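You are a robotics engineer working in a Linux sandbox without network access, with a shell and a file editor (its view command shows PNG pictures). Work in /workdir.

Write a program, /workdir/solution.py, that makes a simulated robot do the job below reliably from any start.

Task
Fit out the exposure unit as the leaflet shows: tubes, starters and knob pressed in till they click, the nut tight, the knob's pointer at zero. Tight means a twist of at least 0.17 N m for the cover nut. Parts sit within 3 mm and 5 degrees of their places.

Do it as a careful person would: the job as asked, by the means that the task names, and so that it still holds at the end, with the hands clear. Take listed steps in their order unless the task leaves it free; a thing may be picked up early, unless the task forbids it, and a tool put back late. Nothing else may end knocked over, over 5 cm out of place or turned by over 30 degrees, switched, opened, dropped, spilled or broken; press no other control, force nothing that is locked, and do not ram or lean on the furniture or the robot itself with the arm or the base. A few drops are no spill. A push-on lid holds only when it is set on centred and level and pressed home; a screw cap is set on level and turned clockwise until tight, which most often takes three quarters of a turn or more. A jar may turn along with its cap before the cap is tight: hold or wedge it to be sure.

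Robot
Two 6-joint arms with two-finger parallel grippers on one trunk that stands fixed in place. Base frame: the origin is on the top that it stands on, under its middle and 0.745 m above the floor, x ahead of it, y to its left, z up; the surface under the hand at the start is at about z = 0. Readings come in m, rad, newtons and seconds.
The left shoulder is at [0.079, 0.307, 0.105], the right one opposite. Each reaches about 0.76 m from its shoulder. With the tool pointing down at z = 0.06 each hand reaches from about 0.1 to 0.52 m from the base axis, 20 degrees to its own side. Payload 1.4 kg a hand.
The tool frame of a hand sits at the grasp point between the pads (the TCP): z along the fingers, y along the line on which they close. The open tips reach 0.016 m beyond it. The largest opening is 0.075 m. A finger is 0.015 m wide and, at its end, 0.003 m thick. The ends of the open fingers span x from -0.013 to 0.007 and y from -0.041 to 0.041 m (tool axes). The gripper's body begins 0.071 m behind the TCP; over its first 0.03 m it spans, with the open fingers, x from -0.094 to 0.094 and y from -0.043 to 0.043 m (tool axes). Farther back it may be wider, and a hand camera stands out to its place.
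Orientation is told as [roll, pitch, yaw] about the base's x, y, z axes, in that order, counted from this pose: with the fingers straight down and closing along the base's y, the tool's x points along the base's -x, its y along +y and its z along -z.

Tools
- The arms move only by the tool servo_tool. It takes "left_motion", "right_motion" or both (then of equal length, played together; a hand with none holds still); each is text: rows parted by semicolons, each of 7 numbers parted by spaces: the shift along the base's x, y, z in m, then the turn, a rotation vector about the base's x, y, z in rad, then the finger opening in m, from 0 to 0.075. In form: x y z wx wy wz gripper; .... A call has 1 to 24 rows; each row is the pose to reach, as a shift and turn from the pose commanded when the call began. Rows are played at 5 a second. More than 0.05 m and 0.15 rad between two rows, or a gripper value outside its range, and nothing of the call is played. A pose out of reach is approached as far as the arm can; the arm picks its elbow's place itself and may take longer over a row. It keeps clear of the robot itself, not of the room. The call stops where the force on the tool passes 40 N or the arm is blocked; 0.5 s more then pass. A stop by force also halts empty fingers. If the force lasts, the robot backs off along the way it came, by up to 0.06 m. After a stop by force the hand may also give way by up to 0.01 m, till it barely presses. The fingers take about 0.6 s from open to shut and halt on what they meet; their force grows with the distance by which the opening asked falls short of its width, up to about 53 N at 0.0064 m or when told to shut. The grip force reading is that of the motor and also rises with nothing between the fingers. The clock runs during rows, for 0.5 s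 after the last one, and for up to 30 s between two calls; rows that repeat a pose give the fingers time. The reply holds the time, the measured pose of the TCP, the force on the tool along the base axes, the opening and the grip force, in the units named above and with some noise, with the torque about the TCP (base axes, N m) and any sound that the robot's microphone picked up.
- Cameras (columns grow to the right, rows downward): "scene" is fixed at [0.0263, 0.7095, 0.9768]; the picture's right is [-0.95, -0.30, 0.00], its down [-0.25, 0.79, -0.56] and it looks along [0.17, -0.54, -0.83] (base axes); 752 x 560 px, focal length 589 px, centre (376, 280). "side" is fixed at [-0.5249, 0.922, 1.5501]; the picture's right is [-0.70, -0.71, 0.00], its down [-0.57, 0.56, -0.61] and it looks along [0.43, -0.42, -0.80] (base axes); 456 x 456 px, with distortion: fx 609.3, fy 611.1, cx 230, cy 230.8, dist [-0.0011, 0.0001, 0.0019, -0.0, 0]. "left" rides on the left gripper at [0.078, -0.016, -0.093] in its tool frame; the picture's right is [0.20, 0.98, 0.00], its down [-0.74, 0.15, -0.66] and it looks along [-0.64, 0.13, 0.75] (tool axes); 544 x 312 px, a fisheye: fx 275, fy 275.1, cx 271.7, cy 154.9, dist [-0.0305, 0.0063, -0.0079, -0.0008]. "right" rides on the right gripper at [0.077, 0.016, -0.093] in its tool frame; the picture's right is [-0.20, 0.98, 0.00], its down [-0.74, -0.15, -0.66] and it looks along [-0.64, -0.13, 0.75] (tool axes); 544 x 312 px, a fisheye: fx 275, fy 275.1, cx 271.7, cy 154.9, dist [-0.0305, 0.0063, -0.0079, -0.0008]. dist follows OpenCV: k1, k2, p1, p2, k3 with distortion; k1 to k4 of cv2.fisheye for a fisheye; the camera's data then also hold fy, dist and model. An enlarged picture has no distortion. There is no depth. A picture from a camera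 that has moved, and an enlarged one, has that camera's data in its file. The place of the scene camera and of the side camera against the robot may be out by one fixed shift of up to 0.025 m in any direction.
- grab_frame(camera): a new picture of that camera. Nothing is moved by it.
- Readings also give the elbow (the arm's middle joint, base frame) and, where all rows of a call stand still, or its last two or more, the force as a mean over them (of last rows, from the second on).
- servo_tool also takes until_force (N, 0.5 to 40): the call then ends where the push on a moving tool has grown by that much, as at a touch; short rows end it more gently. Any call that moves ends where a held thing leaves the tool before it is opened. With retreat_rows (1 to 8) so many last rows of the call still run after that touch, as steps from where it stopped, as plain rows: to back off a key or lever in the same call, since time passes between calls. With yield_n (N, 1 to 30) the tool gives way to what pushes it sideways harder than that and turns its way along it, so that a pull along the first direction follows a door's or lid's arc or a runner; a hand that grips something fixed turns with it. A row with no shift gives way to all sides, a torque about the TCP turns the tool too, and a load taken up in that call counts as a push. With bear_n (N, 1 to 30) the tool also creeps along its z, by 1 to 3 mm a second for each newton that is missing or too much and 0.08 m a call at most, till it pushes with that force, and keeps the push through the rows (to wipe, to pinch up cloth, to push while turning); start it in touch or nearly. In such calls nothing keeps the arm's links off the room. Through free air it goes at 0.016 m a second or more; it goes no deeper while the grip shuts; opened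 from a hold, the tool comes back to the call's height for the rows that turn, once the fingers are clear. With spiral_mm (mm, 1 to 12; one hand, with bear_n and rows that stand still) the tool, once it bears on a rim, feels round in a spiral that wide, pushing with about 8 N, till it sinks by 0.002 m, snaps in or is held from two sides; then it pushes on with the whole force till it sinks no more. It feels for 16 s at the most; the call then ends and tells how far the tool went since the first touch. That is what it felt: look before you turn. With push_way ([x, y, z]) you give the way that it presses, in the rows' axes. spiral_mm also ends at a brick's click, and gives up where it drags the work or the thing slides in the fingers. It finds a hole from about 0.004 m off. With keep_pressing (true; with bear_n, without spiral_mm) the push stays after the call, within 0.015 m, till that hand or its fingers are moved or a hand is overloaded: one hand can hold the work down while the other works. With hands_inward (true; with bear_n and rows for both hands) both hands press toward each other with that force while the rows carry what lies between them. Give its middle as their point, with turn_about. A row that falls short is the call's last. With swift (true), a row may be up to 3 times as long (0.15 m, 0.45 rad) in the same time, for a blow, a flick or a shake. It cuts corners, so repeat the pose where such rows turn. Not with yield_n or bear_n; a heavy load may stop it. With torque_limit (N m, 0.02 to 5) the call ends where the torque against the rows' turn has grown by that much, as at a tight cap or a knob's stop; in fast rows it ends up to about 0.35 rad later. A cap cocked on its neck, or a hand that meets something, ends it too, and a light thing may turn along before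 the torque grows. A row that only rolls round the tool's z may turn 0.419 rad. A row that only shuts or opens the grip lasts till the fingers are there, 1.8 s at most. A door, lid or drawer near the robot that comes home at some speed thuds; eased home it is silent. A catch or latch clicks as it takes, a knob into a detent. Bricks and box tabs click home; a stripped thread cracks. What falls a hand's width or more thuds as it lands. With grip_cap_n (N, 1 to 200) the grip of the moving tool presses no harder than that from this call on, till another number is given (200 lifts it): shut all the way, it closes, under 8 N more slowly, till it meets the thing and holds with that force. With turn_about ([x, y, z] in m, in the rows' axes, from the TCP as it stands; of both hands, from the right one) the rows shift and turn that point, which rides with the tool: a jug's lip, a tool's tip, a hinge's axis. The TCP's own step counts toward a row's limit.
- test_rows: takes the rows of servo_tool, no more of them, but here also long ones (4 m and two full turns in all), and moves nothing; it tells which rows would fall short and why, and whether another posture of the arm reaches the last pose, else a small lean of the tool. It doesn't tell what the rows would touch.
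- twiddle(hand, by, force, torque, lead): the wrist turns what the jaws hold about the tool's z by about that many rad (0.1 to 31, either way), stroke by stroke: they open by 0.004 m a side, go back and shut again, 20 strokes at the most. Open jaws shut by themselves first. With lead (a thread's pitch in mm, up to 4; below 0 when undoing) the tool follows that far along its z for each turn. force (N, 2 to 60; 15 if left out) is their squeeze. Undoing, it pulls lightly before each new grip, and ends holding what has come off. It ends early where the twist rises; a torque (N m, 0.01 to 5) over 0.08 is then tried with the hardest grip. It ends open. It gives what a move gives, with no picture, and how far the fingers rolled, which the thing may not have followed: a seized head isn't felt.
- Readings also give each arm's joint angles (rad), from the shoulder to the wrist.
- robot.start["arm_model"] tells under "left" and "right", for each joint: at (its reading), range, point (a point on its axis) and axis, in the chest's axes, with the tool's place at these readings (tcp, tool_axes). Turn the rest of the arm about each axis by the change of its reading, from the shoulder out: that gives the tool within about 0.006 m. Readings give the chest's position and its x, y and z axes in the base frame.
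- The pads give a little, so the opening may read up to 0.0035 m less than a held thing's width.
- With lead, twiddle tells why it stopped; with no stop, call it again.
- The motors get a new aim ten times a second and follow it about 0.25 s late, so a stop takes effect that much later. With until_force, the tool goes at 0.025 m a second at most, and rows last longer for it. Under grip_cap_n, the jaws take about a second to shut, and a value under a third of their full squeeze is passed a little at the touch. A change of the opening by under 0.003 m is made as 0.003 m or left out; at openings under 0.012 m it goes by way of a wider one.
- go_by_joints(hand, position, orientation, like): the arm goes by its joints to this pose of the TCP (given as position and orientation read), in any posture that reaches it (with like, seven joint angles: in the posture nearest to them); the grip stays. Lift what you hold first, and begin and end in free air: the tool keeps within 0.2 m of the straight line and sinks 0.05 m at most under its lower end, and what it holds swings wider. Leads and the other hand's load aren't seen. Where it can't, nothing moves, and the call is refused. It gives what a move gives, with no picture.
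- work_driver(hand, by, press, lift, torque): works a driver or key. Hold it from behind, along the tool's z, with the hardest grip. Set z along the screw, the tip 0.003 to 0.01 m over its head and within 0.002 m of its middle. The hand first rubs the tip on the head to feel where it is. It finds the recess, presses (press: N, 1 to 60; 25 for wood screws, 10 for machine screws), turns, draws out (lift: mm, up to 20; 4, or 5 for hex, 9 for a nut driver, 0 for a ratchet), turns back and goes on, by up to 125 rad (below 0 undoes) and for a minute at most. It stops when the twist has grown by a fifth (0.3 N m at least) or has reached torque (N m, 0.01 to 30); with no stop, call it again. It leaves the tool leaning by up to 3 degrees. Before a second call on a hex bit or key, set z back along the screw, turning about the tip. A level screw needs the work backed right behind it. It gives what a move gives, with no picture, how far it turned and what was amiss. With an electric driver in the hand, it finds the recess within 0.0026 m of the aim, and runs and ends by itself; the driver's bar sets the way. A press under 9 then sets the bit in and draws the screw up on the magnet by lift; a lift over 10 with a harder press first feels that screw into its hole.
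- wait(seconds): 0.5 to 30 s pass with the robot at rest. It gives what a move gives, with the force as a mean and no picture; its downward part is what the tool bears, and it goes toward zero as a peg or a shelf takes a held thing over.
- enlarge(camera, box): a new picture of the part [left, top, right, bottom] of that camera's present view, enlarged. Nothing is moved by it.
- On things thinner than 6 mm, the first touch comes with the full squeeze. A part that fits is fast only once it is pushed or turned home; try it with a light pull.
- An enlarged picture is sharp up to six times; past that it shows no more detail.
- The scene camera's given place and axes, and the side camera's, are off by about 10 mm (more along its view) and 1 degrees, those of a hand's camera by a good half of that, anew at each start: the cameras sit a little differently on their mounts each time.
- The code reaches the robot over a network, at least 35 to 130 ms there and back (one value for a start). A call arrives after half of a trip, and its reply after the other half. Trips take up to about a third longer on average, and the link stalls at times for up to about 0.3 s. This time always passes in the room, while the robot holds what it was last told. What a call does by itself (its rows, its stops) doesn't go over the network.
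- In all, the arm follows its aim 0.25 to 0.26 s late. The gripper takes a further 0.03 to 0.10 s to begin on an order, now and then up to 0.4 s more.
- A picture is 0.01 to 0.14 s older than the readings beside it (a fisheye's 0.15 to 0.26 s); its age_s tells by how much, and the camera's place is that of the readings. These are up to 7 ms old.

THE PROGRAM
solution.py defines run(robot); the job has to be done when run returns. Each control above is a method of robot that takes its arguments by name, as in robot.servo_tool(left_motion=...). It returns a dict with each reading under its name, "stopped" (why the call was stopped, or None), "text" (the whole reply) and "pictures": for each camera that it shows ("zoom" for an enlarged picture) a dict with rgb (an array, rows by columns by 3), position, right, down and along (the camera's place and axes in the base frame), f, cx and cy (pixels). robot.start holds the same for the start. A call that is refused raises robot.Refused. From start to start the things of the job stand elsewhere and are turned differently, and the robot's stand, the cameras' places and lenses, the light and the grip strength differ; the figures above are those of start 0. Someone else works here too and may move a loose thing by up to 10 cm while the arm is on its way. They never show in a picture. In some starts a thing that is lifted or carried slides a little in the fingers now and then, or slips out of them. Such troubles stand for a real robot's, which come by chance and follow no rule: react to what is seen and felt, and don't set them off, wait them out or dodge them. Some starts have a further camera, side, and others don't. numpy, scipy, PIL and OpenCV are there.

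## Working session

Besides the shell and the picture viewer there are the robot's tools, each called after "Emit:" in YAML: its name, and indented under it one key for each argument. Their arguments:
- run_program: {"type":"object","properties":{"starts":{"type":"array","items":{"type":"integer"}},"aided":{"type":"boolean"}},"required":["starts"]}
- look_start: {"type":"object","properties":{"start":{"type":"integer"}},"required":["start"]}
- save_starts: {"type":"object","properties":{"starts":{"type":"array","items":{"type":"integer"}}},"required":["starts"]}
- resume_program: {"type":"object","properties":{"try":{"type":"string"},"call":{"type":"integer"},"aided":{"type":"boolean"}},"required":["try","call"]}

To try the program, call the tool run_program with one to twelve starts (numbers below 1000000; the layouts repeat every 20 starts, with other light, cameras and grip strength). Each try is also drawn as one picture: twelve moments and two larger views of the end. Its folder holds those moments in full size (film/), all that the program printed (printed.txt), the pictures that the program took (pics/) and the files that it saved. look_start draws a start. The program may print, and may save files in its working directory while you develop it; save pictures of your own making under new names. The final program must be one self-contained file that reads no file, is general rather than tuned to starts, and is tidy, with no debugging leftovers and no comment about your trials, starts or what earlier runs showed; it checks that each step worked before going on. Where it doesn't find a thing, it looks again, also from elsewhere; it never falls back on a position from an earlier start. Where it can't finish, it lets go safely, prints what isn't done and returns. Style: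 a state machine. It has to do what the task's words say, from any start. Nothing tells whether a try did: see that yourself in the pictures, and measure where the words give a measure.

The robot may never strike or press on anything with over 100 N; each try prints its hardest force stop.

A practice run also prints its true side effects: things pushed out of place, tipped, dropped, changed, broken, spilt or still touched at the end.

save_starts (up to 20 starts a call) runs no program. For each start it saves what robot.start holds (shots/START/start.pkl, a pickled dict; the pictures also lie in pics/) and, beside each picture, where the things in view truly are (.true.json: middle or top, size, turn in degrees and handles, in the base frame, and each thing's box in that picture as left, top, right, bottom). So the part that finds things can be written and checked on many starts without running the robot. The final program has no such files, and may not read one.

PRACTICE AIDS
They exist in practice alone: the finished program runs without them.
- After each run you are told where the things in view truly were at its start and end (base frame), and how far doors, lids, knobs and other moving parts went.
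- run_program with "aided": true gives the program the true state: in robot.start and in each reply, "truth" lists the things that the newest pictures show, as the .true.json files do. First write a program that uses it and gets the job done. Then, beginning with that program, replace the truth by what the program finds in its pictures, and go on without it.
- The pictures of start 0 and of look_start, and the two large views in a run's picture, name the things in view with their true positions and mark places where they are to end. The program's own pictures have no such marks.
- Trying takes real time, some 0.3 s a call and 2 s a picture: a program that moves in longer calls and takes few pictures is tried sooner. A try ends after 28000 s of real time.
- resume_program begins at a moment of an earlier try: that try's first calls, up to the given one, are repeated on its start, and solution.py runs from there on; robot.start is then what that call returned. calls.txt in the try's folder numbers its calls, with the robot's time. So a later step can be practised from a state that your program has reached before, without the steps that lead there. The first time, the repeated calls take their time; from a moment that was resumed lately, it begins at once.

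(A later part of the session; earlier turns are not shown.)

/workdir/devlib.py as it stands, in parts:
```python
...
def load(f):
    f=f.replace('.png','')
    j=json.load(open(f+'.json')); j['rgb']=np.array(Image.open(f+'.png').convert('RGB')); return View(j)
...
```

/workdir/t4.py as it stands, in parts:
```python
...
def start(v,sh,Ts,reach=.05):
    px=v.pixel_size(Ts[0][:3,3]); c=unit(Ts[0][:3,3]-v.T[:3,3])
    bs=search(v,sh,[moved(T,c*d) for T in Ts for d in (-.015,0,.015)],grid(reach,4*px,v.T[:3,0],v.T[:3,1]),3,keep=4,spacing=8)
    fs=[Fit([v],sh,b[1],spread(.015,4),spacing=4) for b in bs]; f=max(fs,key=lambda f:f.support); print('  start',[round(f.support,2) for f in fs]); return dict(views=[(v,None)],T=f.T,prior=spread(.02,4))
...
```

```bash
cd /workdir && cat src/e_arm.py devlib.py src/dev.py exp5.py
```

```text
# ---------------------------------------------------------------- the arms

WIDE = 0.075


class Trouble(Exception):
    """A step did not go as it should."""


class Arm:
    """An arm with its hand camera. It learns from pictures where the tool truly is, and works round the friction.

    A link's true angle is its reading, plus an offset, a sag under weight, a give under the motor's push and a
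    local rest. A Kalman filter estimates these along with the arm's foot and the camera's mount."""

    BAND = np.array([0.0072, 0.018, 0.017, 0.015, 0.0145, 0.0135])
    RIPPLE = np.array([0.0012, 0.0025, 0.0025, 0.002, 0.0018, 0.002])
    LOCAL = np.array([0.001, 0.001, 0.001, 0.0025, 0.002, 0.004])

    def __init__(self, robot, name):
        self.robot, self.name, self.side = robot, name, 1 if name == "left" else -1
        self.linkage = Linkage(robot.start["arm_model"][name], np.array(robot.start["chest position"]), self.side)
        self.base, self.mount = pose(), self.linkage.mirror * MOUNT @ np.diag([self.side, self.side, 1, 1])
        self.terms = np.array([np.zeros(6), (0, 0.001, 0.001, 0.013, 0.018, 0), (0.45, 0, 0, 0.12, 0.25, 0.05), np.zeros(6)])
        doubt = [np.full(6, 0.035), (0, 0.001, 0.002, 0.01, 0.01, 0), (0.12, 0.03, 0.03, 0.1, 0.1, 0.1), self.LOCAL,
                 (0.02, 0.02, 0.006, 0.012, 0.012, 0.03), (0.0045, 0.0045, 0.0045, 0.01, 0.01, 0.01)]
        self.cov = np.diag(np.concatenate(doubt) ** 2)
        self.lens = View(robot.start["pictures"][name])
        self.read(robot.start)
        self.aim, self.opening, self.squeeze = self.q.copy(), WIDE, 200
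        self.held, self.grip, self.heard = None, None, []

    # where the tool is

    def read(self, reply):
        R = Rotation.from_euler("xyz", reply[self.name + "_orientation"]).as_matrix() @ DOWN
        self.q = self.linkage.inverse(pose(reply[self.name + "_position"], R))
        self.width = reply[self.name + "_grip_width"]
        self.force = np.array(reply[self.name + "_wrist_force"])

    def factors(self, q, lag):
        return np.ones(6), self.linkage.weight_torques(q), -np.clip(lag, -1.5 * self.BAND, 1.5 * self.BAND), np.ones(6)

    def bias(self, q, lag=0.0):
        return sum(term * factor for term, factor in zip(self.terms, self.factors(q, lag)))

    @property
    def links(self):
        return self.q + self.bias(self.q, self.aim - self.q)

    def tool_at(self, links):
        return self.base @ self.linkage.forward(links)

    def links_for(self, T):
        return self.linkage.inverse(inv(self.base) @ T)

    def room(self, links):
        return self.linkage.room(links - self.bias(links))

    @property
    def tool(self):
        return self.tool_at(self.links)

    def jacobian(self, point):
        places, axes = self.linkage.joints(self.links)
        axes = axes @ self.base[:3, :3].T
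        return np.c_[np.cross(axes, point - apply(self.base, places)), axes].T

    # looking

    def photo(self, points=None):
        """A picture from the hand's camera: the whole view, or enlarged about some points."""
        self.lens.T = self.tool @ self.mount
        if points is None:
            view = View(self.robot.grab_frame(camera=self.name)["pictures"][self.name])
        else:
            uv = np.clip(self.lens.project(points), 0, self.lens.size)
            size = int(np.clip(np.ptp(uv, axis=0).max() + 30, 130, self.lens.size[1]))
            corner = np.clip((uv.min(0) + uv.max(0) - size) / 2, 0, self.lens.size - size).astype(int)
            box = [int(value) for value in (*corner, *(corner + size))]
            view = View(self.robot.enlarge(camera=self.name, box=box)["pictures"]["zoom"])
        view.T, view.cover = self.lens.T, [(hand_shape(self.width, slack=0.001), self.tool)]
        return view

    def influence(self, point, carried):
        """How the filter's errors move the place at which something seems to be."""
        J, R = self.jacobian(point), np.kron(np.eye(2), self.tool[:3, :3])
        arm = [J * factor for factor in self.factors(self.q, self.aim - self.q)] + [lever(point - self.base[:3, 3])]
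        return -np.c_[np.hstack(arm) * (not carried), lever(point - (self.tool @ self.mount)[:3, 3]) @ R]

    def doubt(self, T, cov, carried=False):
        """The covariance of the pose at which a thing will show, if its own is cov."""
        G = self.influence(T[:3, 3], carried)
        return cov + G @ self.cov @ G.T + 1e-12 * np.eye(6)

    def learn(self, view, T, cov, fit, carried=False):
        """Shares what a fit found out between the filter and the thing expected at T; gives the thing's pose."""
        S, tool = self.doubt(T, cov, carried), self.tool
        gain = self.cov @ self.influence(T[:3, 3], carried).T @ inv(S)
        step, own = gain @ gap(fit.T, T), cov @ inv(S) @ gap(fit.T, T)
        self.cov = self.cov - gain @ (S - fit.cov) @ gain.T
        self.terms = self.terms + step[:24].reshape(4, 6)
        self.base, self.mount = moved(self.base, step[24:27], step[27:30]), moved(self.mount, step[30:33], step[33:])
        T, seen = moved(T, own[:3], own[3:]), inv(view.T) @ fit.T
        if carried:
            T = self.tool @ self.mount @ seen
        else:
            self.base = T @ inv(self.tool @ self.mount @ seen) @ self.base
        view.T = self.tool @ self.mount
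        view.cover = [(shape, self.tool @ inv(tool) @ at) for shape, at in view.cover]
        return T

    # moving

    def call(self, control, **arguments):
        before, reply = self.q, getattr(self.robot, control)(**arguments)
        self.read(reply)
        self.heard += [sound for sound in ("click", "thud", "crack") if sound in reply["text"]]
        keep = np.ones(36)
        keep[18:24] = np.exp(-np.abs(self.q - before).sum() / 0.6)
        self.terms[3] *= keep[18]
        self.cov *= np.outer(keep, keep)
        self.cov[18:24, 18:24] += np.diag((1 - keep[18] ** 2) * self.LOCAL ** 2)
        return reply

    def play(self, aims, rest=1, **options):
        """Commands these joint angles row by row; raises Trouble if the robot stops the motion."""
        aims = [*aims, *[aims[-1]] * rest]
        for first in range(0, len(aims), 24):
            start, part = self.linkage.forward(self.aim), aims[first:first + 24]
            rows = [(*gap(T, start), self.opening) for T in self.linkage.forward(np.array(part))]
            text = "; ".join(" ".join(f"{value:.5f}" for value in row) for row in rows)
            reply = self.call("servo_tool", **{self.name + "_motion": text}, **options)
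            self.aim = self.q.copy() if reply["stopped"] else part[-1].copy()
            if reply["stopped"]:
                raise Trouble(f"the {self.name} arm was stopped: {reply['stopped']}")
        return reply

    def paced(self, path, speed):
        """The joint path cut into rows that move the tool at about this speed (m/s)."""
        path = np.array(path)
        fine = np.concatenate([np.linspace(a, b, 12)[1:] for a, b in zip(path, path[1:])])
        T = self.linkage.forward(np.vstack([path[:1], fine]))
        turns = Rotation.from_matrix(T[1:, :3, :3] @ np.swapaxes(T[:-1, :3, :3], 1, 2)).magnitude()
        effort = np.r_[0, np.cumsum(np.maximum(norm(np.diff(T[:, :3, 3], axis=0), axis=1), turns / 3)) + 1e-9]
        count = int(np.ceil(effort[-1] / (speed / 5)))
        marks = np.arange(1, count + 1) / count * effort[-1]
        return np.stack([np.interp(marks, effort, column) for column in np.vstack([path[:1], fine]).T], 1)

    def follow(self, path, speed=0.17, rest=1):
        """Takes the links through these angles, leading each joint by its friction."""
        at, aim, aims = self.links, self.aim.copy(), []
        way, run = np.where(np.abs(self.aim - self.q) > 0.6 * self.BAND, np.sign(self.aim - self.q), 0), np.zeros(6)
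        for links in self.paced([at, *path], speed):
            go = np.abs(links - at) > 0.0012
            turn = go & (np.sign(links - at) != way)
            way = np.where(go, np.sign(links - at), way)
            led = links - self.bias(links, way * self.BAND) + way * self.BAND
            run = np.where(turn, 0, run) + go * np.abs(links - at)
            onward = aim + (links - at) - (self.bias(links) - self.bias(at))
            aim = np.where(turn | (go & (run > 0.05)), led, np.where(go, onward, aim))
            at = np.where(go, links, at)
            aims.append(aim)
        reply = self.play(self.paced([self.aim, *aims], 0.22) if self.jumps(aims) else aims, rest)
        self.aim += 0.6 * (run > 0.06) * (self.q + way * self.BAND - self.aim)
        return reply

    def jumps(self, aims):
        T = self.linkage.forward(np.array([self.aim, *aims]))
        steps = np.array([gap(b, a) for a, b in zip(T, T[1:])])
        return max(norm(steps[:, :3], axis=1).max() / 0.049, norm(steps[:, 3:], axis=1).max() / 0.148) > 1

    def line(self, T):
        """The joint path on which the tool goes straight to T."""
        now = self.tool
        step = gap(T, now)
        path = self.links_for(np.array([moved(now, k * step[:3], k * step[3:]) for k in np.linspace(0, 1, 5)[1:]]))
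        if self.room(path).min() < min(0, self.room(self.links) - 0.01):
            raise Trouble(f"the {self.name} arm cannot reach there")
        return path

    def slide(self, T, speed=0.06):
        return self.follow(self.line(T), speed)

    def home_in(self, T, point, tolerance, tries=8):
        """Nudges single joints until the tool is at T, within tolerances taken at the point; gives the worst share."""
        choices = np.array(list(itertools.product((False, True), repeat=6)))
        for attempt in range(tries + 1):
            error = lever(point - T[:3, 3]) @ gap(T, self.tool) / tolerance
            worst = max(norm(error[:2]), abs(error[2]), norm(error[3:5]), abs(error[5]))
            if worst < 1 or attempt == tries:
                return worst
            J, lag = self.jacobian(point) / tolerance[:, None], self.aim - self.q
            steps = np.linalg.pinv(J * choices[:, None], 1e-6) @ error
            turning = steps * lag < 0.6 * self.BAND * np.abs(steps)
            scatter = choices * self.RIPPLE * np.where(turning, 1.0, 0.6)
            cost = ((steps @ J.T - error) ** 2).sum(1) + scatter ** 2 @ (J ** 2).sum(0)
            best = 1 + cost[1:].argmin()
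            way = np.sign(steps[best])
            led = steps[best] + (0.85 * way * self.BAND - lag) * (1 + self.terms[2]) * turning[best]
            self.play(self.paced([self.aim, self.aim + led * choices[best]], 0.1))

    def set_fingers(self, opening, squeeze=200):
        cap = {} if squeeze == self.squeeze else {"grip_cap_n": squeeze}
        self.opening, self.squeeze = opening, squeeze
        return self.play([self.aim], rest=2, **cap)
import sys, json, pickle, glob, os, time
for _f in sorted(glob.glob('/workdir/src/[a-z]_*.py')):
    exec(compile(open(_f).read(),_f,'exec'))
from PIL import Image
np.set_printoptions(precision=4,suppress=True,linewidth=170)
def load(f):
    f=f.replace('.png','')
    j=json.load(open(f+'.json')); j['rgb']=np.array(Image.open(f+'.png').convert('RGB')); return View(j)
def overlay(view, bodies, scale=1, spacing=3, others=()):
    im=cv2.resize(view.rgb,None,fx=scale,fy=scale,interpolation=cv2.INTER_CUBIC)
    for k,(sh,T) in enumerate(bodies):
        o=Outline(view,sh,T,[b for i,b in enumerate(bodies) if i!=k]+list(others),spacing)
        for (u,v),s in zip((view.project(apply(T,o.P))+0.5)*scale-0.5,o.signed):
            cv2.circle(im,(int(round(u)),int(round(v))),0 if scale<2 else 1,(255,0,255) if s else (255,255,0),-1)
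    return im
def sheet(ims,out,cols=2,labels=None):
    h=max(i.shape[0] for i in ims);w=max(i.shape[1] for i in ims)
    M=np.zeros((h*((len(ims)+cols-1)//cols),w*cols,3),np.uint8)
    for k,i in enumerate(ims):
        i=np.ascontiguousarray(i)
        if labels: cv2.putText(i,str(labels[k]),(4,14),cv2.FONT_HERSHEY_SIMPLEX,0.45,(255,255,0),1)
        M[(k//cols)*h:(k//cols)*h+i.shape[0],(k%cols)*w:(k%cols)*w+i.shape[1]]=i
    Image.fromarray(M).save(out)
def tune(make,p0,sig,sets,widths=(4,3,2,1.5,1,1,1),spacing=4,verbose=True):
    """make(p,arg)->Shape; sets: list of dict(views=[(view,arg)],T,prior,others). Joint Gauss-Newton on params and poses."""
    from scipy.spatial import cKDTree
    p=dict(p0); names=list(sig); n=len(names); N=n+6*len(sets)
    for s in sets: s.setdefault('T0',s['T'].copy())
    for width in widths:
        Js=[];offs=[];strs=[];ws=[]
        for k,s in enumerate(sets):
            T=s['T']
            for v,arg in s['views']:
                sh=make(p,arg); o=Outline(v,sh,T,s.get('others',()),spacing)
                if not len(o.P): continue
                eye=apply(inv(T),v.T[:3,3]); st=lambda at: spacing*v.pixel_size(apply(T,at))
                P0=sh.edges(eye,st)[0]; idx=cKDTree(P0).query(o.P)[1]
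                Jp=o.jacobian(T); J=np.zeros((len(o.P),N)); J[:,n+6*k:n+6*k+6]=Jp
                for i,name in enumerate(names):
                    for eps in (1e-7,-1e-7):
                        P1=make({**p,name:p[name]+eps},arg).edges(eye,st)[0]
                        if P1.shape==P0.shape: J[:,i]=(((P1-P0)[idx]/eps)@T[:3,:3].T*Jp[:,:3]).sum(1); break
                off,stn=o.candidates(T,int(np.ceil(2.5*width))); Js.append(J);offs.append(off);strs.append(stn);ws.append(o.weight)
        J=np.vstack(Js);offset=np.vstack(offs);strength=np.vstack(strs);weight=np.concatenate(ws)
        B=np.zeros((N,N));drift=np.zeros(N)
        B[:n,:n]=np.diag([1/sig[a]**2 for a in names]);drift[:n]=[p[a]-p0[a] for a in names]
        for k,s in enumerate(sets):
            i=n+6*k;B[i:i+6,i:i+6]=np.linalg.inv(s['prior']+1e-14*np.eye(6));drift[i:i+6]=gap(s['T'],s['T0'])
        step=np.zeros(N)
        for sigma in width*np.array([1,1,.8,.8,.6,.6]):
            near=strength*np.exp(-.5*((offset-(J@step)[:,None])/sigma)**2);sure=near.sum(1);target=(near*offset).sum(1)/(sure+1e-9)
            w=weight*sure/(sure+.25)/(sigma+.5)**2*0.3
            H=J.T@(J*w[:,None])+B;step=np.linalg.solve(H,J.T@(w*target)-B@drift)
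        for i,a in enumerate(names): p[a]+=step[i]
        for k,s in enumerate(sets): d=step[n+6*k:n+6*k+6]; s['T']=moved(s['T'],d[:3],d[3:])
    C=np.sqrt(np.diag(np.linalg.inv(H)))
    close=strength*np.exp(-0.5*((offset-(J@step)[:,None])/1.5)**2)
    if verbose:
        print('support %.2f'%(weight@close.max(1)/weight.sum()),' '.join('%s=%.2f(%.2f)'%(a,p[a]*1000,C[i]*1000) for i,a in enumerate(names)))
    return p
import pickle
np.set_printoptions(precision=4,suppress=True,linewidth=160)
class Dev:
    def __init__(s, robot):
        s.robot=robot; s.r=dict(robot.start); s.log=[]; s.n=0
        s.truth=robot.start.get('truth')
        s.grip={h:min(0.075,s.r[h+'_grip_width']) for h in ('left','right')}
    def call(s,name,**kw):
        r=getattr(s.robot,name)(**kw); s.n+=1
        s.r.update(r)
        e={k:v for k,v in r.items() if k!='pictures'}; e['call']=name; e['args']=kw; e['n']=s.n
        e['pictures']={c:{a:b for a,b in p.items() if a!='rgb'} for c,p in r.get('pictures',{}).items()}
        e['state']={k:v for k,v in s.r.items() if k.startswith(('left','right'))}
        s.log.append(e)
        return r
    def save(s): pickle.dump(s.log,open('log.pkl','wb'))
    def pose(s,h): return np.array(s.r[h+'_position']),from_rpy(s.r[h+'_orientation'])
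    def shift(s,h,d,w=(0,0,0),grip=None,step=0.04,astep=0.13,hold=1,quiet=False,**kw):
        d=np.array(d,float);w=np.array(w,float)
        if grip is not None: s.grip[h]=grip
        n=max(1,int(np.ceil(max(np.linalg.norm(d)/step,np.linalg.norm(w)/astep))))
        rows=[np.r_[d*k/n,w*k/n,s.grip[h]] for k in list(range(1,n+1))+[n]*hold][:24]
        r=s.call('servo_tool',**{h+'_motion':';'.join(' '.join('%.5f'%x for x in row) for row in rows)},**kw)
        if not quiet: s.show(h,r)
        return r
    def show(s,h,r):
        extra=[l for l in r['text'].split('\n') if not l.startswith(('t:','left_','right_','chest','left joints','right joints'))]
        print(s.n,'t',r['t'],h,r[h+'_position'],r[h+'_orientation'],'F',r[h+'_wrist_force'],'T',r[h+'_wrist_torque'],'g',r[h+'_grip_width'],r[h+'_grip_force'],r['stopped'] or '',*extra)
    def goto(s,h,p,R,it=1,**kw):
        for k in range(it):
            pp,RR=s.pose(h)
            r=s.shift(h,np.array(p)-pp,rotvec(R@RR.T),**kw)
        return r
    def zoom(s,cam,c,half):
        return s.call('enlarge',camera=cam,box=[int(c[0]-half[0]),int(c[1]-half[1]),int(c[0]+half[0]),int(c[1]+half[1])])
    def zoom_at(s,cam,X,half):
        p=s.robot.start['pictures'][cam]
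        d=np.array(X)-p['position']
        u=p['f']*(d@p['right'])/(d@p['along'])+p['cx'];v=p['f']*(d@p['down'])/(d@p['along'])+p['cy']
        H,W=p['rgb'].shape[:2]
        return s.zoom(cam,(np.clip(u,half[0],W-half[0]),np.clip(v,half[1],H-half[1])),half)
    def thing(s,name): return [t for t in s.truth if t['name']==name]
def T(yaw=0,tilt=0,side=0): return rz(np.radians(yaw))@ry(-np.radians(tilt))@rx(np.radians(side))@DOWN
import pickle
def run(robot):
    st=robot.start; log=[]; R=dict(st)
    U=np.array([t for t in st['truth'] if t['name']=='exposure unit'][0]['centre'])*(1,1,0)
    def rd(h): return pose(R[h+'_position'],Rotation.from_euler('xyz',R[h+'_orientation']).as_matrix()@DOWN)
    L={h:Linkage(st['arm_model'][h],np.array(st['chest position']),s) for h,s in (('left',1),('right',-1))}
    aim={h:L[h].inverse(rd(h)) for h in L}
    def go(h,q,n=None,hold=1):
        T0=L[h].forward(aim[h]); n=n or int(np.abs(q-aim[h]).sum()/0.11)+1
        rows=[np.r_[gap(L[h].forward(aim[h]+(q-aim[h])*k/n),T0),0.075] for k in list(range(1,n+1))+[n]*hold]
        if len(rows)>24:
            go(h,(q+aim[h])/2); return go(h,q)
        r=robot.servo_tool(**{h+'_motion':';'.join(' '.join('%.5f'%x for x in row) for row in rows)}); R.update(r); aim[h]=q.copy()
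        if r['stopped']: print(r['text'])
    def stairs(h,T,tag):
        q=L[h].inverse(T); go(h,q); go(h,q+0.04)
        for k in list(range(1,11))+list(range(9,-1,-1)):
            go(h,q+0.04-0.008*k*np.array([.4,1,1,1,1,1]),1)
            p=robot.enlarge(camera=h,box=[150,0,394,244])['pictures']['zoom']
            log.append(dict(h=h,tag=tag,aim=aim[h].copy(),q=L[h].inverse(rd(h)),p={a:b for a,b in p.items()}))
        p=L[h].inverse(rd(h)); go(h,p-[0,0.5,0,0,0,0])
    stairs('left',pose(U+(-0.02,0.1,0.13),rot(EY*-0.1)@DOWN),'a')
    stairs('left',pose(U+(-0.03,0.12,0.13),rot(EY*-0.1)@rot(-EZ*np.pi/2)@DOWN),'b')
    go('left',aim['left']*[0,1,1,1,1,0]+[-0.5,0,0,0,0,0])
    stairs('right',pose(U+(-0.05,-0.13,0.12),rot(EZ*0.7)@rot(EY*-0.3)@DOWN),'c')
    pickle.dump((U,log),open('log.pkl','wb'))
```

View /workdir/start0/pics/000_scene.png

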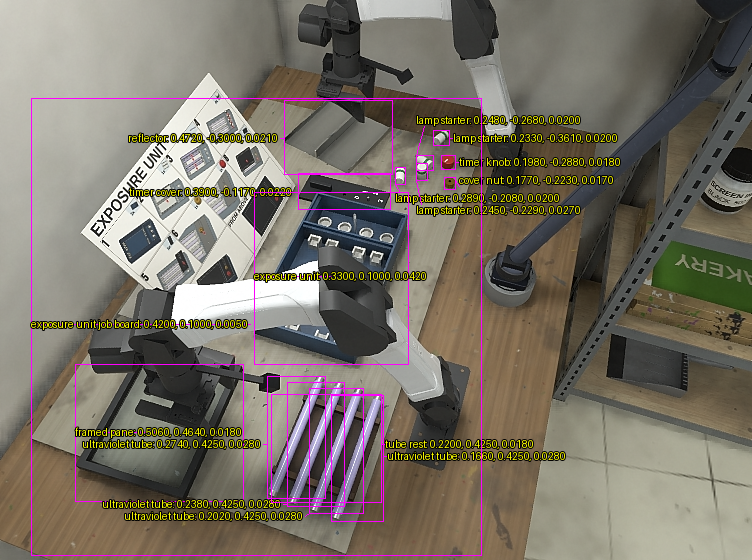

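```bash
cd /workdir && ls runs && ls runs/007* && cat shots/0/pics/000_scene.true.json | head -c 3500; python3 - <<'E'
import pickle
s=pickle.load(open('/workdir/shots/0/start.pkl','rb'))
print({k:(type(v).__name__) for k,v in s.items()})
print(s['text'])
print(s['arm_model']['left'])
E
```

```text
002_start2
003_start10
004_start0
004_start9
005_start5
006_start16
007_start0
007_start12
runs/007_start0:
calls.txt
film
film.png
log.pkl
pics
printed.txt
solution.py

runs/007_start12:
calls.txt
film
film.png
log.pkl
pics
printed.txt
solution.py
{"time_s": 0.0, "things": [{"name": "reflector", "centre": [0.472, -0.3, 0.021], "size": [0.185, 0.189, 0.024], "yaw": -106.0, "tilt": 0, "foot_top_z": [0.009, 0.033], "box": [284, 100, 392, 174]}, {"name": "timer cover", "centre": [0.39, -0.117, 0.022], "size": [0.076, 0.19, 0.026], "yaw": -90.0, "tilt": 0, "foot_top_z": [0.009, 0.035], "box": [298, 173, 390, 209]}, {"name": "framed pane", "centre": [0.506, 0.464, 0.018], "size": [0.238, 0.19, 0.018], "yaw": -87.0, "tilt": 0, "foot_top_z": [0.009, 0.027], "box": [75, 364, 243, 501]}, {"name": "cover nut", "centre": [0.177, -0.223, 0.017], "size": [0.024, 0.024, 0.016], "yaw": 39.0, "tilt": 0, "foot_top_z": [0.009, 0.025], "box": [444, 177, 455, 189]}, {"name": "timer knob", "centre": [0.198, -0.288, 0.018], "size": [0.03, 0.03, 0.018], "yaw": -22.0, "tilt": 0, "foot_top_z": [0.009, 0.027], "box": [441, 155, 455, 169]}, {"name": "ultraviolet tube", "centre": [0.166, 0.425, 0.028], "size": [0.212, 0.015, 0.015], "yaw": -90.0, "tilt": 0, "foot_top_z": [0.02, 0.036], "box": [331, 395, 383, 521]}, {"name": "lamp starter", "centre": [0.289, -0.208, 0.02], "size": [0.021, 0.021, 0.035], "yaw": -168.0, "tilt": 90, "foot_top_z": [0.007, 0.032], "box": [395, 167, 405, 184]}, {"name": "ultraviolet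 tube", "centre": [0.202, 0.425, 0.028], "size": [0.212, 0.015, 0.015], "yaw": -90.0, "tilt": 0, "foot_top_z": [0.02, 0.036], "box": [309, 388, 363, 513]}, {"name": "lamp starter", "centre": [0.245, -0.229, 0.027], "size": [0.021, 0.021, 0.035], "yaw": -90.0, "tilt": 0, "foot_top_z": [0.009, 0.044], "box": [416, 163, 427, 180]}, {"name": "ultraviolet tube", "centre": [0.238, 0.425, 0.028], "size": [0.212, 0.015, 0.015], "yaw": -90.0, "tilt": 0, "foot_top_z": [0.02, 0.036], "box": [287, 382, 344, 506]}, {"name": "lamp starter", "centre": [0.248, -0.268, 0.02], "size": [0.021, 0.021, 0.035], "yaw": -114.0, "tilt": 90, "foot_top_z": [0.007, 0.032], "box": [416, 155, 433, 170]}, {"name": "ultraviolet tube", "centre": [0.274, 0.425, 0.028], "size": [0.212, 0.015, 0.015], "yaw": -90.0, "tilt": 0, "foot_top_z": [0.02, 0.036], "box": [267, 376, 325, 498]}, {"name": "lamp starter", "centre": [0.233, -0.361, 0.02], "size": [0.021, 0.021, 0.035], "yaw": 162.0, "tilt": 91, "foot_top_z": [0.007, 0.032], "box": [433, 130, 449, 145]}, {"name": "tube rest", "centre": [0.22, 0.425, 0.018], "size": [0.14, 0.14, 0.018], "yaw": -90.0, "tilt": 0, "foot_top_z": [0.009, 0.027], "box": [271, 394, 381, 502]}, {"name": "exposure unit job board", "centre": [0.42, 0.1, 0.005], "size": [0.94, 0.57, 0.009], "yaw": -90.0, "tilt": 0, "foot_top_z": [0.0, 0.009], "box": [31, 98, 481, 555]}, {"name": "exposure unit", "centre": [0.33, 0.1, 0.042], "size": [0.33, 0.2, 0.066], "yaw": -90.0, "tilt": 0, "foot_top_z": [0.009, 0.075], "box": [254, 192, 408, 364]}]}{'stopped': 'NoneType', 'text': 'str', 't': 'float', 'left_position': 'list', 'left_orientation': 'list', 'left_wrist_force': 'list', 'left_wrist_torque': 'list', 'left_grip_width': 'float', 'left_grip_force': 'float', 'left_joint angles': 'list', 'left_elbow':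 'list', 'right_position': 'list', 'right_orientation': 'list', 'right_wrist_force': 'list', 'right_wrist_torque': 'list', 'right_grip_width': 'float', 'right_grip_force': 'float', 'right_joint angles': 'list', 'right_elbow': 'list', 'chest position': 'list', 'chest axes': 'list', 'pictures': 'dict', 'arm_model': 'dict'}
t: 0.0
left_position: [0.3868, 0.4439, 0.1136]
left_orientation: [0.003, -0.005, 0.019]
left_wrist_force: [-1.1, 0.0, 0.3]
left_wrist_torque: [-0.03, 0.0, -0.04]
left_grip_width: 0.075
left_grip_force: 0.1
left_joint angles: [-0.372, 0.492, 0.0, 1.253, 1.389, 1.573, -0.353]
left_elbow: [0.1952, 0.3531, 0.3381]
right_position: [0.3988, -0.2935, 0.1227]
right_orientation: [0.016, 0.012, -0.009]
right_wrist_force: [1.2, -1.1, -0.4]
right_wrist_torque: [0.01, 0.03, 0.01]
right_grip_width: 0.075
right_grip_force: 0.1
right_joint angles: [0.009, 0.449, 0.0, 1.286, 1.421, 1.555, 0.017]
right_elbow: [0.1941, -0.299, 0.3429]
chest position: [-0.0001, 0.0001, 0.1049]
chest axes: [[1.0, 0.0, 0.0], [0.0, 1.0, 0.0], [0.0, 0.0, 1.0]]
{'at': [-0.37158, 0.49288, 0.0, 1.25297, 1.38893, 1.57272, -0.35168], 'range': [[-2.58309, 3.01942], [-1.53589, 2.05949], [0.0, 0.0], [0.03491, 3.05433], [-1.53589, 1.53589], [0.03491, 3.10669], [-2.05949, 2.05949]], 'point': [[0.06, 0.3, -0.0409], [0.0786, 0.3072, 0.0], [0.0786, 0.3072, 0.0], [0.1951, 0.3526, 0.2326], [0.4296, 0.444, 0.249], [0.4669, 0.4585, 0.1753], [0.4302, 0.4443, 0.1397]], 'axis': [[0.0, 0.0, -1.0], [-0.363, 0.9318, 0.0], [0.0, 0.0, 0.0], [-0.363, 0.9318, 0.0], [-0.363, 0.9318, 0.0], [0.9318, 0.363, 0.0067], [-0.0056, -0.0042, 1.0]], 'slides': [False, False, False, False, False, False, False], 'tcp': [0.387, 0.444, 0.0085], 'tool_axes': [[-0.9998, -0.0198, -0.0056], [-0.0198, 0.9998, 0.0041], [0.0056, 0.0042, -1.0]]}
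```

```bash
cd /workdir && python3 - <<'E'
import json
for s in range(20):
    th=json.load(open(f'shots/{s}/pics/000_scene.true.json'))['things']
    U=[t for t in th if t['name']=='exposure unit'][0]['centre']
    out=[]
    for t in th:
        if t['name'] in('reflector','framed pane','cover nut','timer knob','lamp starter'):
            c=t['centre']; out.append('%s(%d,%d,%d y%d t%d)'%({'reflector':'R','framed pane':'P','cover nut':'N','timer knob':'K','lamp starter':'s'}[t['name']],round((c[0]-U[0])*1000),round((c[1]-U[1])*1000),round(c[2]*1000-9),t['yaw'],t['tilt']))
    print(s,U[:2],len(th),' '.join(out))
E
```

```text
0 [0.33, 0.1] 16 R(142,-400,12 y-106 t0) P(176,364,9 y-87 t0) N(-153,-323,8 y39 t0) K(-132,-388,9 y-22 t0) s(-41,-308,11 y-168 t90) s(-85,-329,18 y-90 t0) s(-82,-368,11 y-114 t90) s(-97,-461,11 y162 t91)
1 [0.33, 0.1] 16 R(99,-436,12 y-45 t0) P(101,402,9 y103 t0) N(-147,-228,8 y113 t0) K(-136,-399,9 y32 t0) s(-89,-198,11 y-138 t90) s(-102,-260,11 y-176 t90) s(-68,-382,11 y-164 t90) s(-98,-498,2 y-100 t90)
2 [0.38, 0.15] 16 R(88,-426,12 y-20 t0) P(161,377,9 y-58 t0) N(-185,-231,8 y61 t0) K(-186,-384,9 y126 t0) s(-110,-229,11 y-108 t90) s(-103,-320,11 y-109 t90) s(-59,-383,11 y-64 t90) s(-59,-557,2 y-67 t90)
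3 [0.38, 0.25] 16 R(70,-405,12 y-54 t0) P(123,396,9 y-69 t0) N(-211,-289,2 y85 t90) K(-140,-416,9 y-173 t0) s(-106,-202,11 y152 t90) s(-85,-329,18 y-90 t0) s(-85,-383,18 y-90 t0) s(-95,-446,11 y49 t90)
4 [0.38, 0.15] 16 R(158,-367,12 y-93 t0) P(82,336,9 y-90 t0) N(-167,-205,8 y100 t0) K(-194,-394,9 y-122 t0) s(-93,-221,11 y-155 t90) s(-64,-268,11 y-179 t90) s(-89,-348,11 y-44 t90) s(-36,-438,11 y-38 t90)
5 [0.38, 0.25] 16 R(85,-392,12 y-15 t0) P(154,397,9 y-106 t0) N(-215,-300,2 y75 t90) K(-145,-375,9 y-160 t0) s(-124,-193,11 y-159 t90) s(-83,-251,11 y-59 t90) s(-73,-405,11 y14 t90) s(-100,-452,11 y-108 t90)
6 [0.33, 0.25] 16 R(122,-417,12 y54 t0) P(109,365,9 y-4 t0) N(-172,-277,8 y-172 t0) K(-145,-375,9 y-160 t0) s(-79,-213,11 y136 t90) s(-52,-307,11 y72 t90) s(-77,-441,11 y88 t90) s(-129,-542,2 y-87 t90)
7 [0.38, 0.05] 16 R(105,-409,12 y150 t0) P(117,379,9 y-163 t0) N(-205,-113,1 y-33 t15) K(-145,-375,9 y-160 t0) s(-117,-265,11 y134 t90) s(-67,-329,11 y67 t90) s(-85,-383,18 y-90 t0) s(-96,-429,11 y108 t90)
8 [0.38, 0.15] 16 R(87,-433,12 y-108 t0) P(164,384,9 y-121 t0) N(-192,-225,8 y163 t0) K(-145,-375,9 y-160 t0) s(-91,-221,11 y163 t90) s(-85,-329,18 y-90 t0) s(-85,-383,18 y-90 t0) s(-127,-442,11 y-46 t90)
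9 [0.38, 0.05] 16 R(123,-384,12 y-97 t0) P(126,401,9 y-166 t0) N(-177,-211,8 y140 t0) K(-139,-345,9 y-145 t0) s(-120,-211,11 y-169 t90) s(-43,-291,11 y-154 t90) s(-85,-383,18 y-90 t0) s(-120,-430,11 y117 t90)
10 [0.38, 0.05] 16 R(111,-369,12 y90 t0) P(128,419,9 y-59 t0) N(-153,-213,8 y156 t0) K(-157,-360,9 y108 t0) s(-128,-283,11 y-23 t90) s(-85,-329,18 y-90 t0) s(-85,-383,18 y-90 t0) s(-116,-453,11 y31 t90)
11 [0.38, 0.25] 16 R(143,-405,12 y17 t0) P(169,363,9 y90 t0) N(-171,-277,8 y65 t0) K(-145,-409,9 y100 t0) s(-114,-202,11 y-16 t90) s(-41,-337,11 y0 t90) s(-85,-383,18 y-90 t0) s(-51,-440,11 y-154 t90)
12 [0.33, 0.1] 16 R(59,-400,12 y-96 t0) P(127,410,9 y-23 t0) N(-168,-319,8 y125 t0) K(-191,-423,9 y-9 t0) s(-119,-204,11 y73 t90) s(-111,-328,11 y55 t90) s(-85,-383,18 y-90 t0) s(-128,-440,11 y173 t90)
13 [0.33, 0.1] 16 R(155,-379,12 y-179 t0) P(141,372,9 y-14 t0) N(-175,-324,8 y-178 t0) K(-178,-375,9 y80 t0) s(-129,-237,11 y-141 t90) s(-76,-282,11 y72 t90) s(-123,-436,11 y12 t90) s(-50,-462,11 y-164 t91)
14 [0.33, 0.1] 16 R(110,-395,12 y61 t0) P(110,386,9 y69 t0) N(-113,-229,8 y88 t0) K(-168,-346,9 y-68 t0) s(-65,-253,11 y169 t90) s(-49,-305,11 y149 t90) s(-94,-407,11 y114 t90) s(-90,-457,11 y174 t90)
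15 [0.38, 0.25] 16 R(78,-434,12 y94 t0) P(82,336,9 y-90 t0) N(-208,-216,2 y91 t90) K(-144,-344,9 y156 t0) s(-129,-214,11 y-140 t90) s(-85,-329,18 y-90 t0) s(-85,-383,18 y-90 t0) s(-96,-433,11 y-84 t90)
16 [0.38, 0.25] 16 R(103,-450,12 y92 t0) P(135,360,9 y-91 t0) N(-164,-280,8 y-113 t0) K(-172,-389,9 y5 t0) s(-112,-244,11 y-144 t90) s(-85,-329,18 y-90 t0) s(-78,-367,11 y-149 t90) s(-92,-421,11 y43 t90)
17 [0.38, 0.25] 16 R(105,-437,12 y145 t0) P(82,336,9 y-90 t0) N(-185,-340,8 y92 t0) K(-139,-385,9 y-67 t0) s(-82,-288,11 y-143 t90) s(-85,-329,18 y-90 t0) s(-69,-399,11 y44 t90) s(-57,-440,11 y-5 t90)
18 [0.33, 0.1] 16 R(101,-445,12 y-64 t0) P(82,336,9 y-90 t0) N(-183,-324,8 y-165 t0) K(-145,-375,9 y-160 t0) s(-126,-252,11 y138 t90) s(-63,-274,11 y-3 t90) s(-56,-352,11 y-122 t90) s(-66,-426,11 y85 t90)
19 [0.38, 0.25] 16 R(83,-446,12 y88 t0) P(124,401,9 y-72 t0) N(-216,-353,2 y88 t90) K(-130,-398,9 y57 t0) s(-90,-245,11 y167 t90) s(-113,-309,11 y-122 t90) s(-85,-383,18 y-90 t0) s(-85,-437,18 y-90 t0)
```

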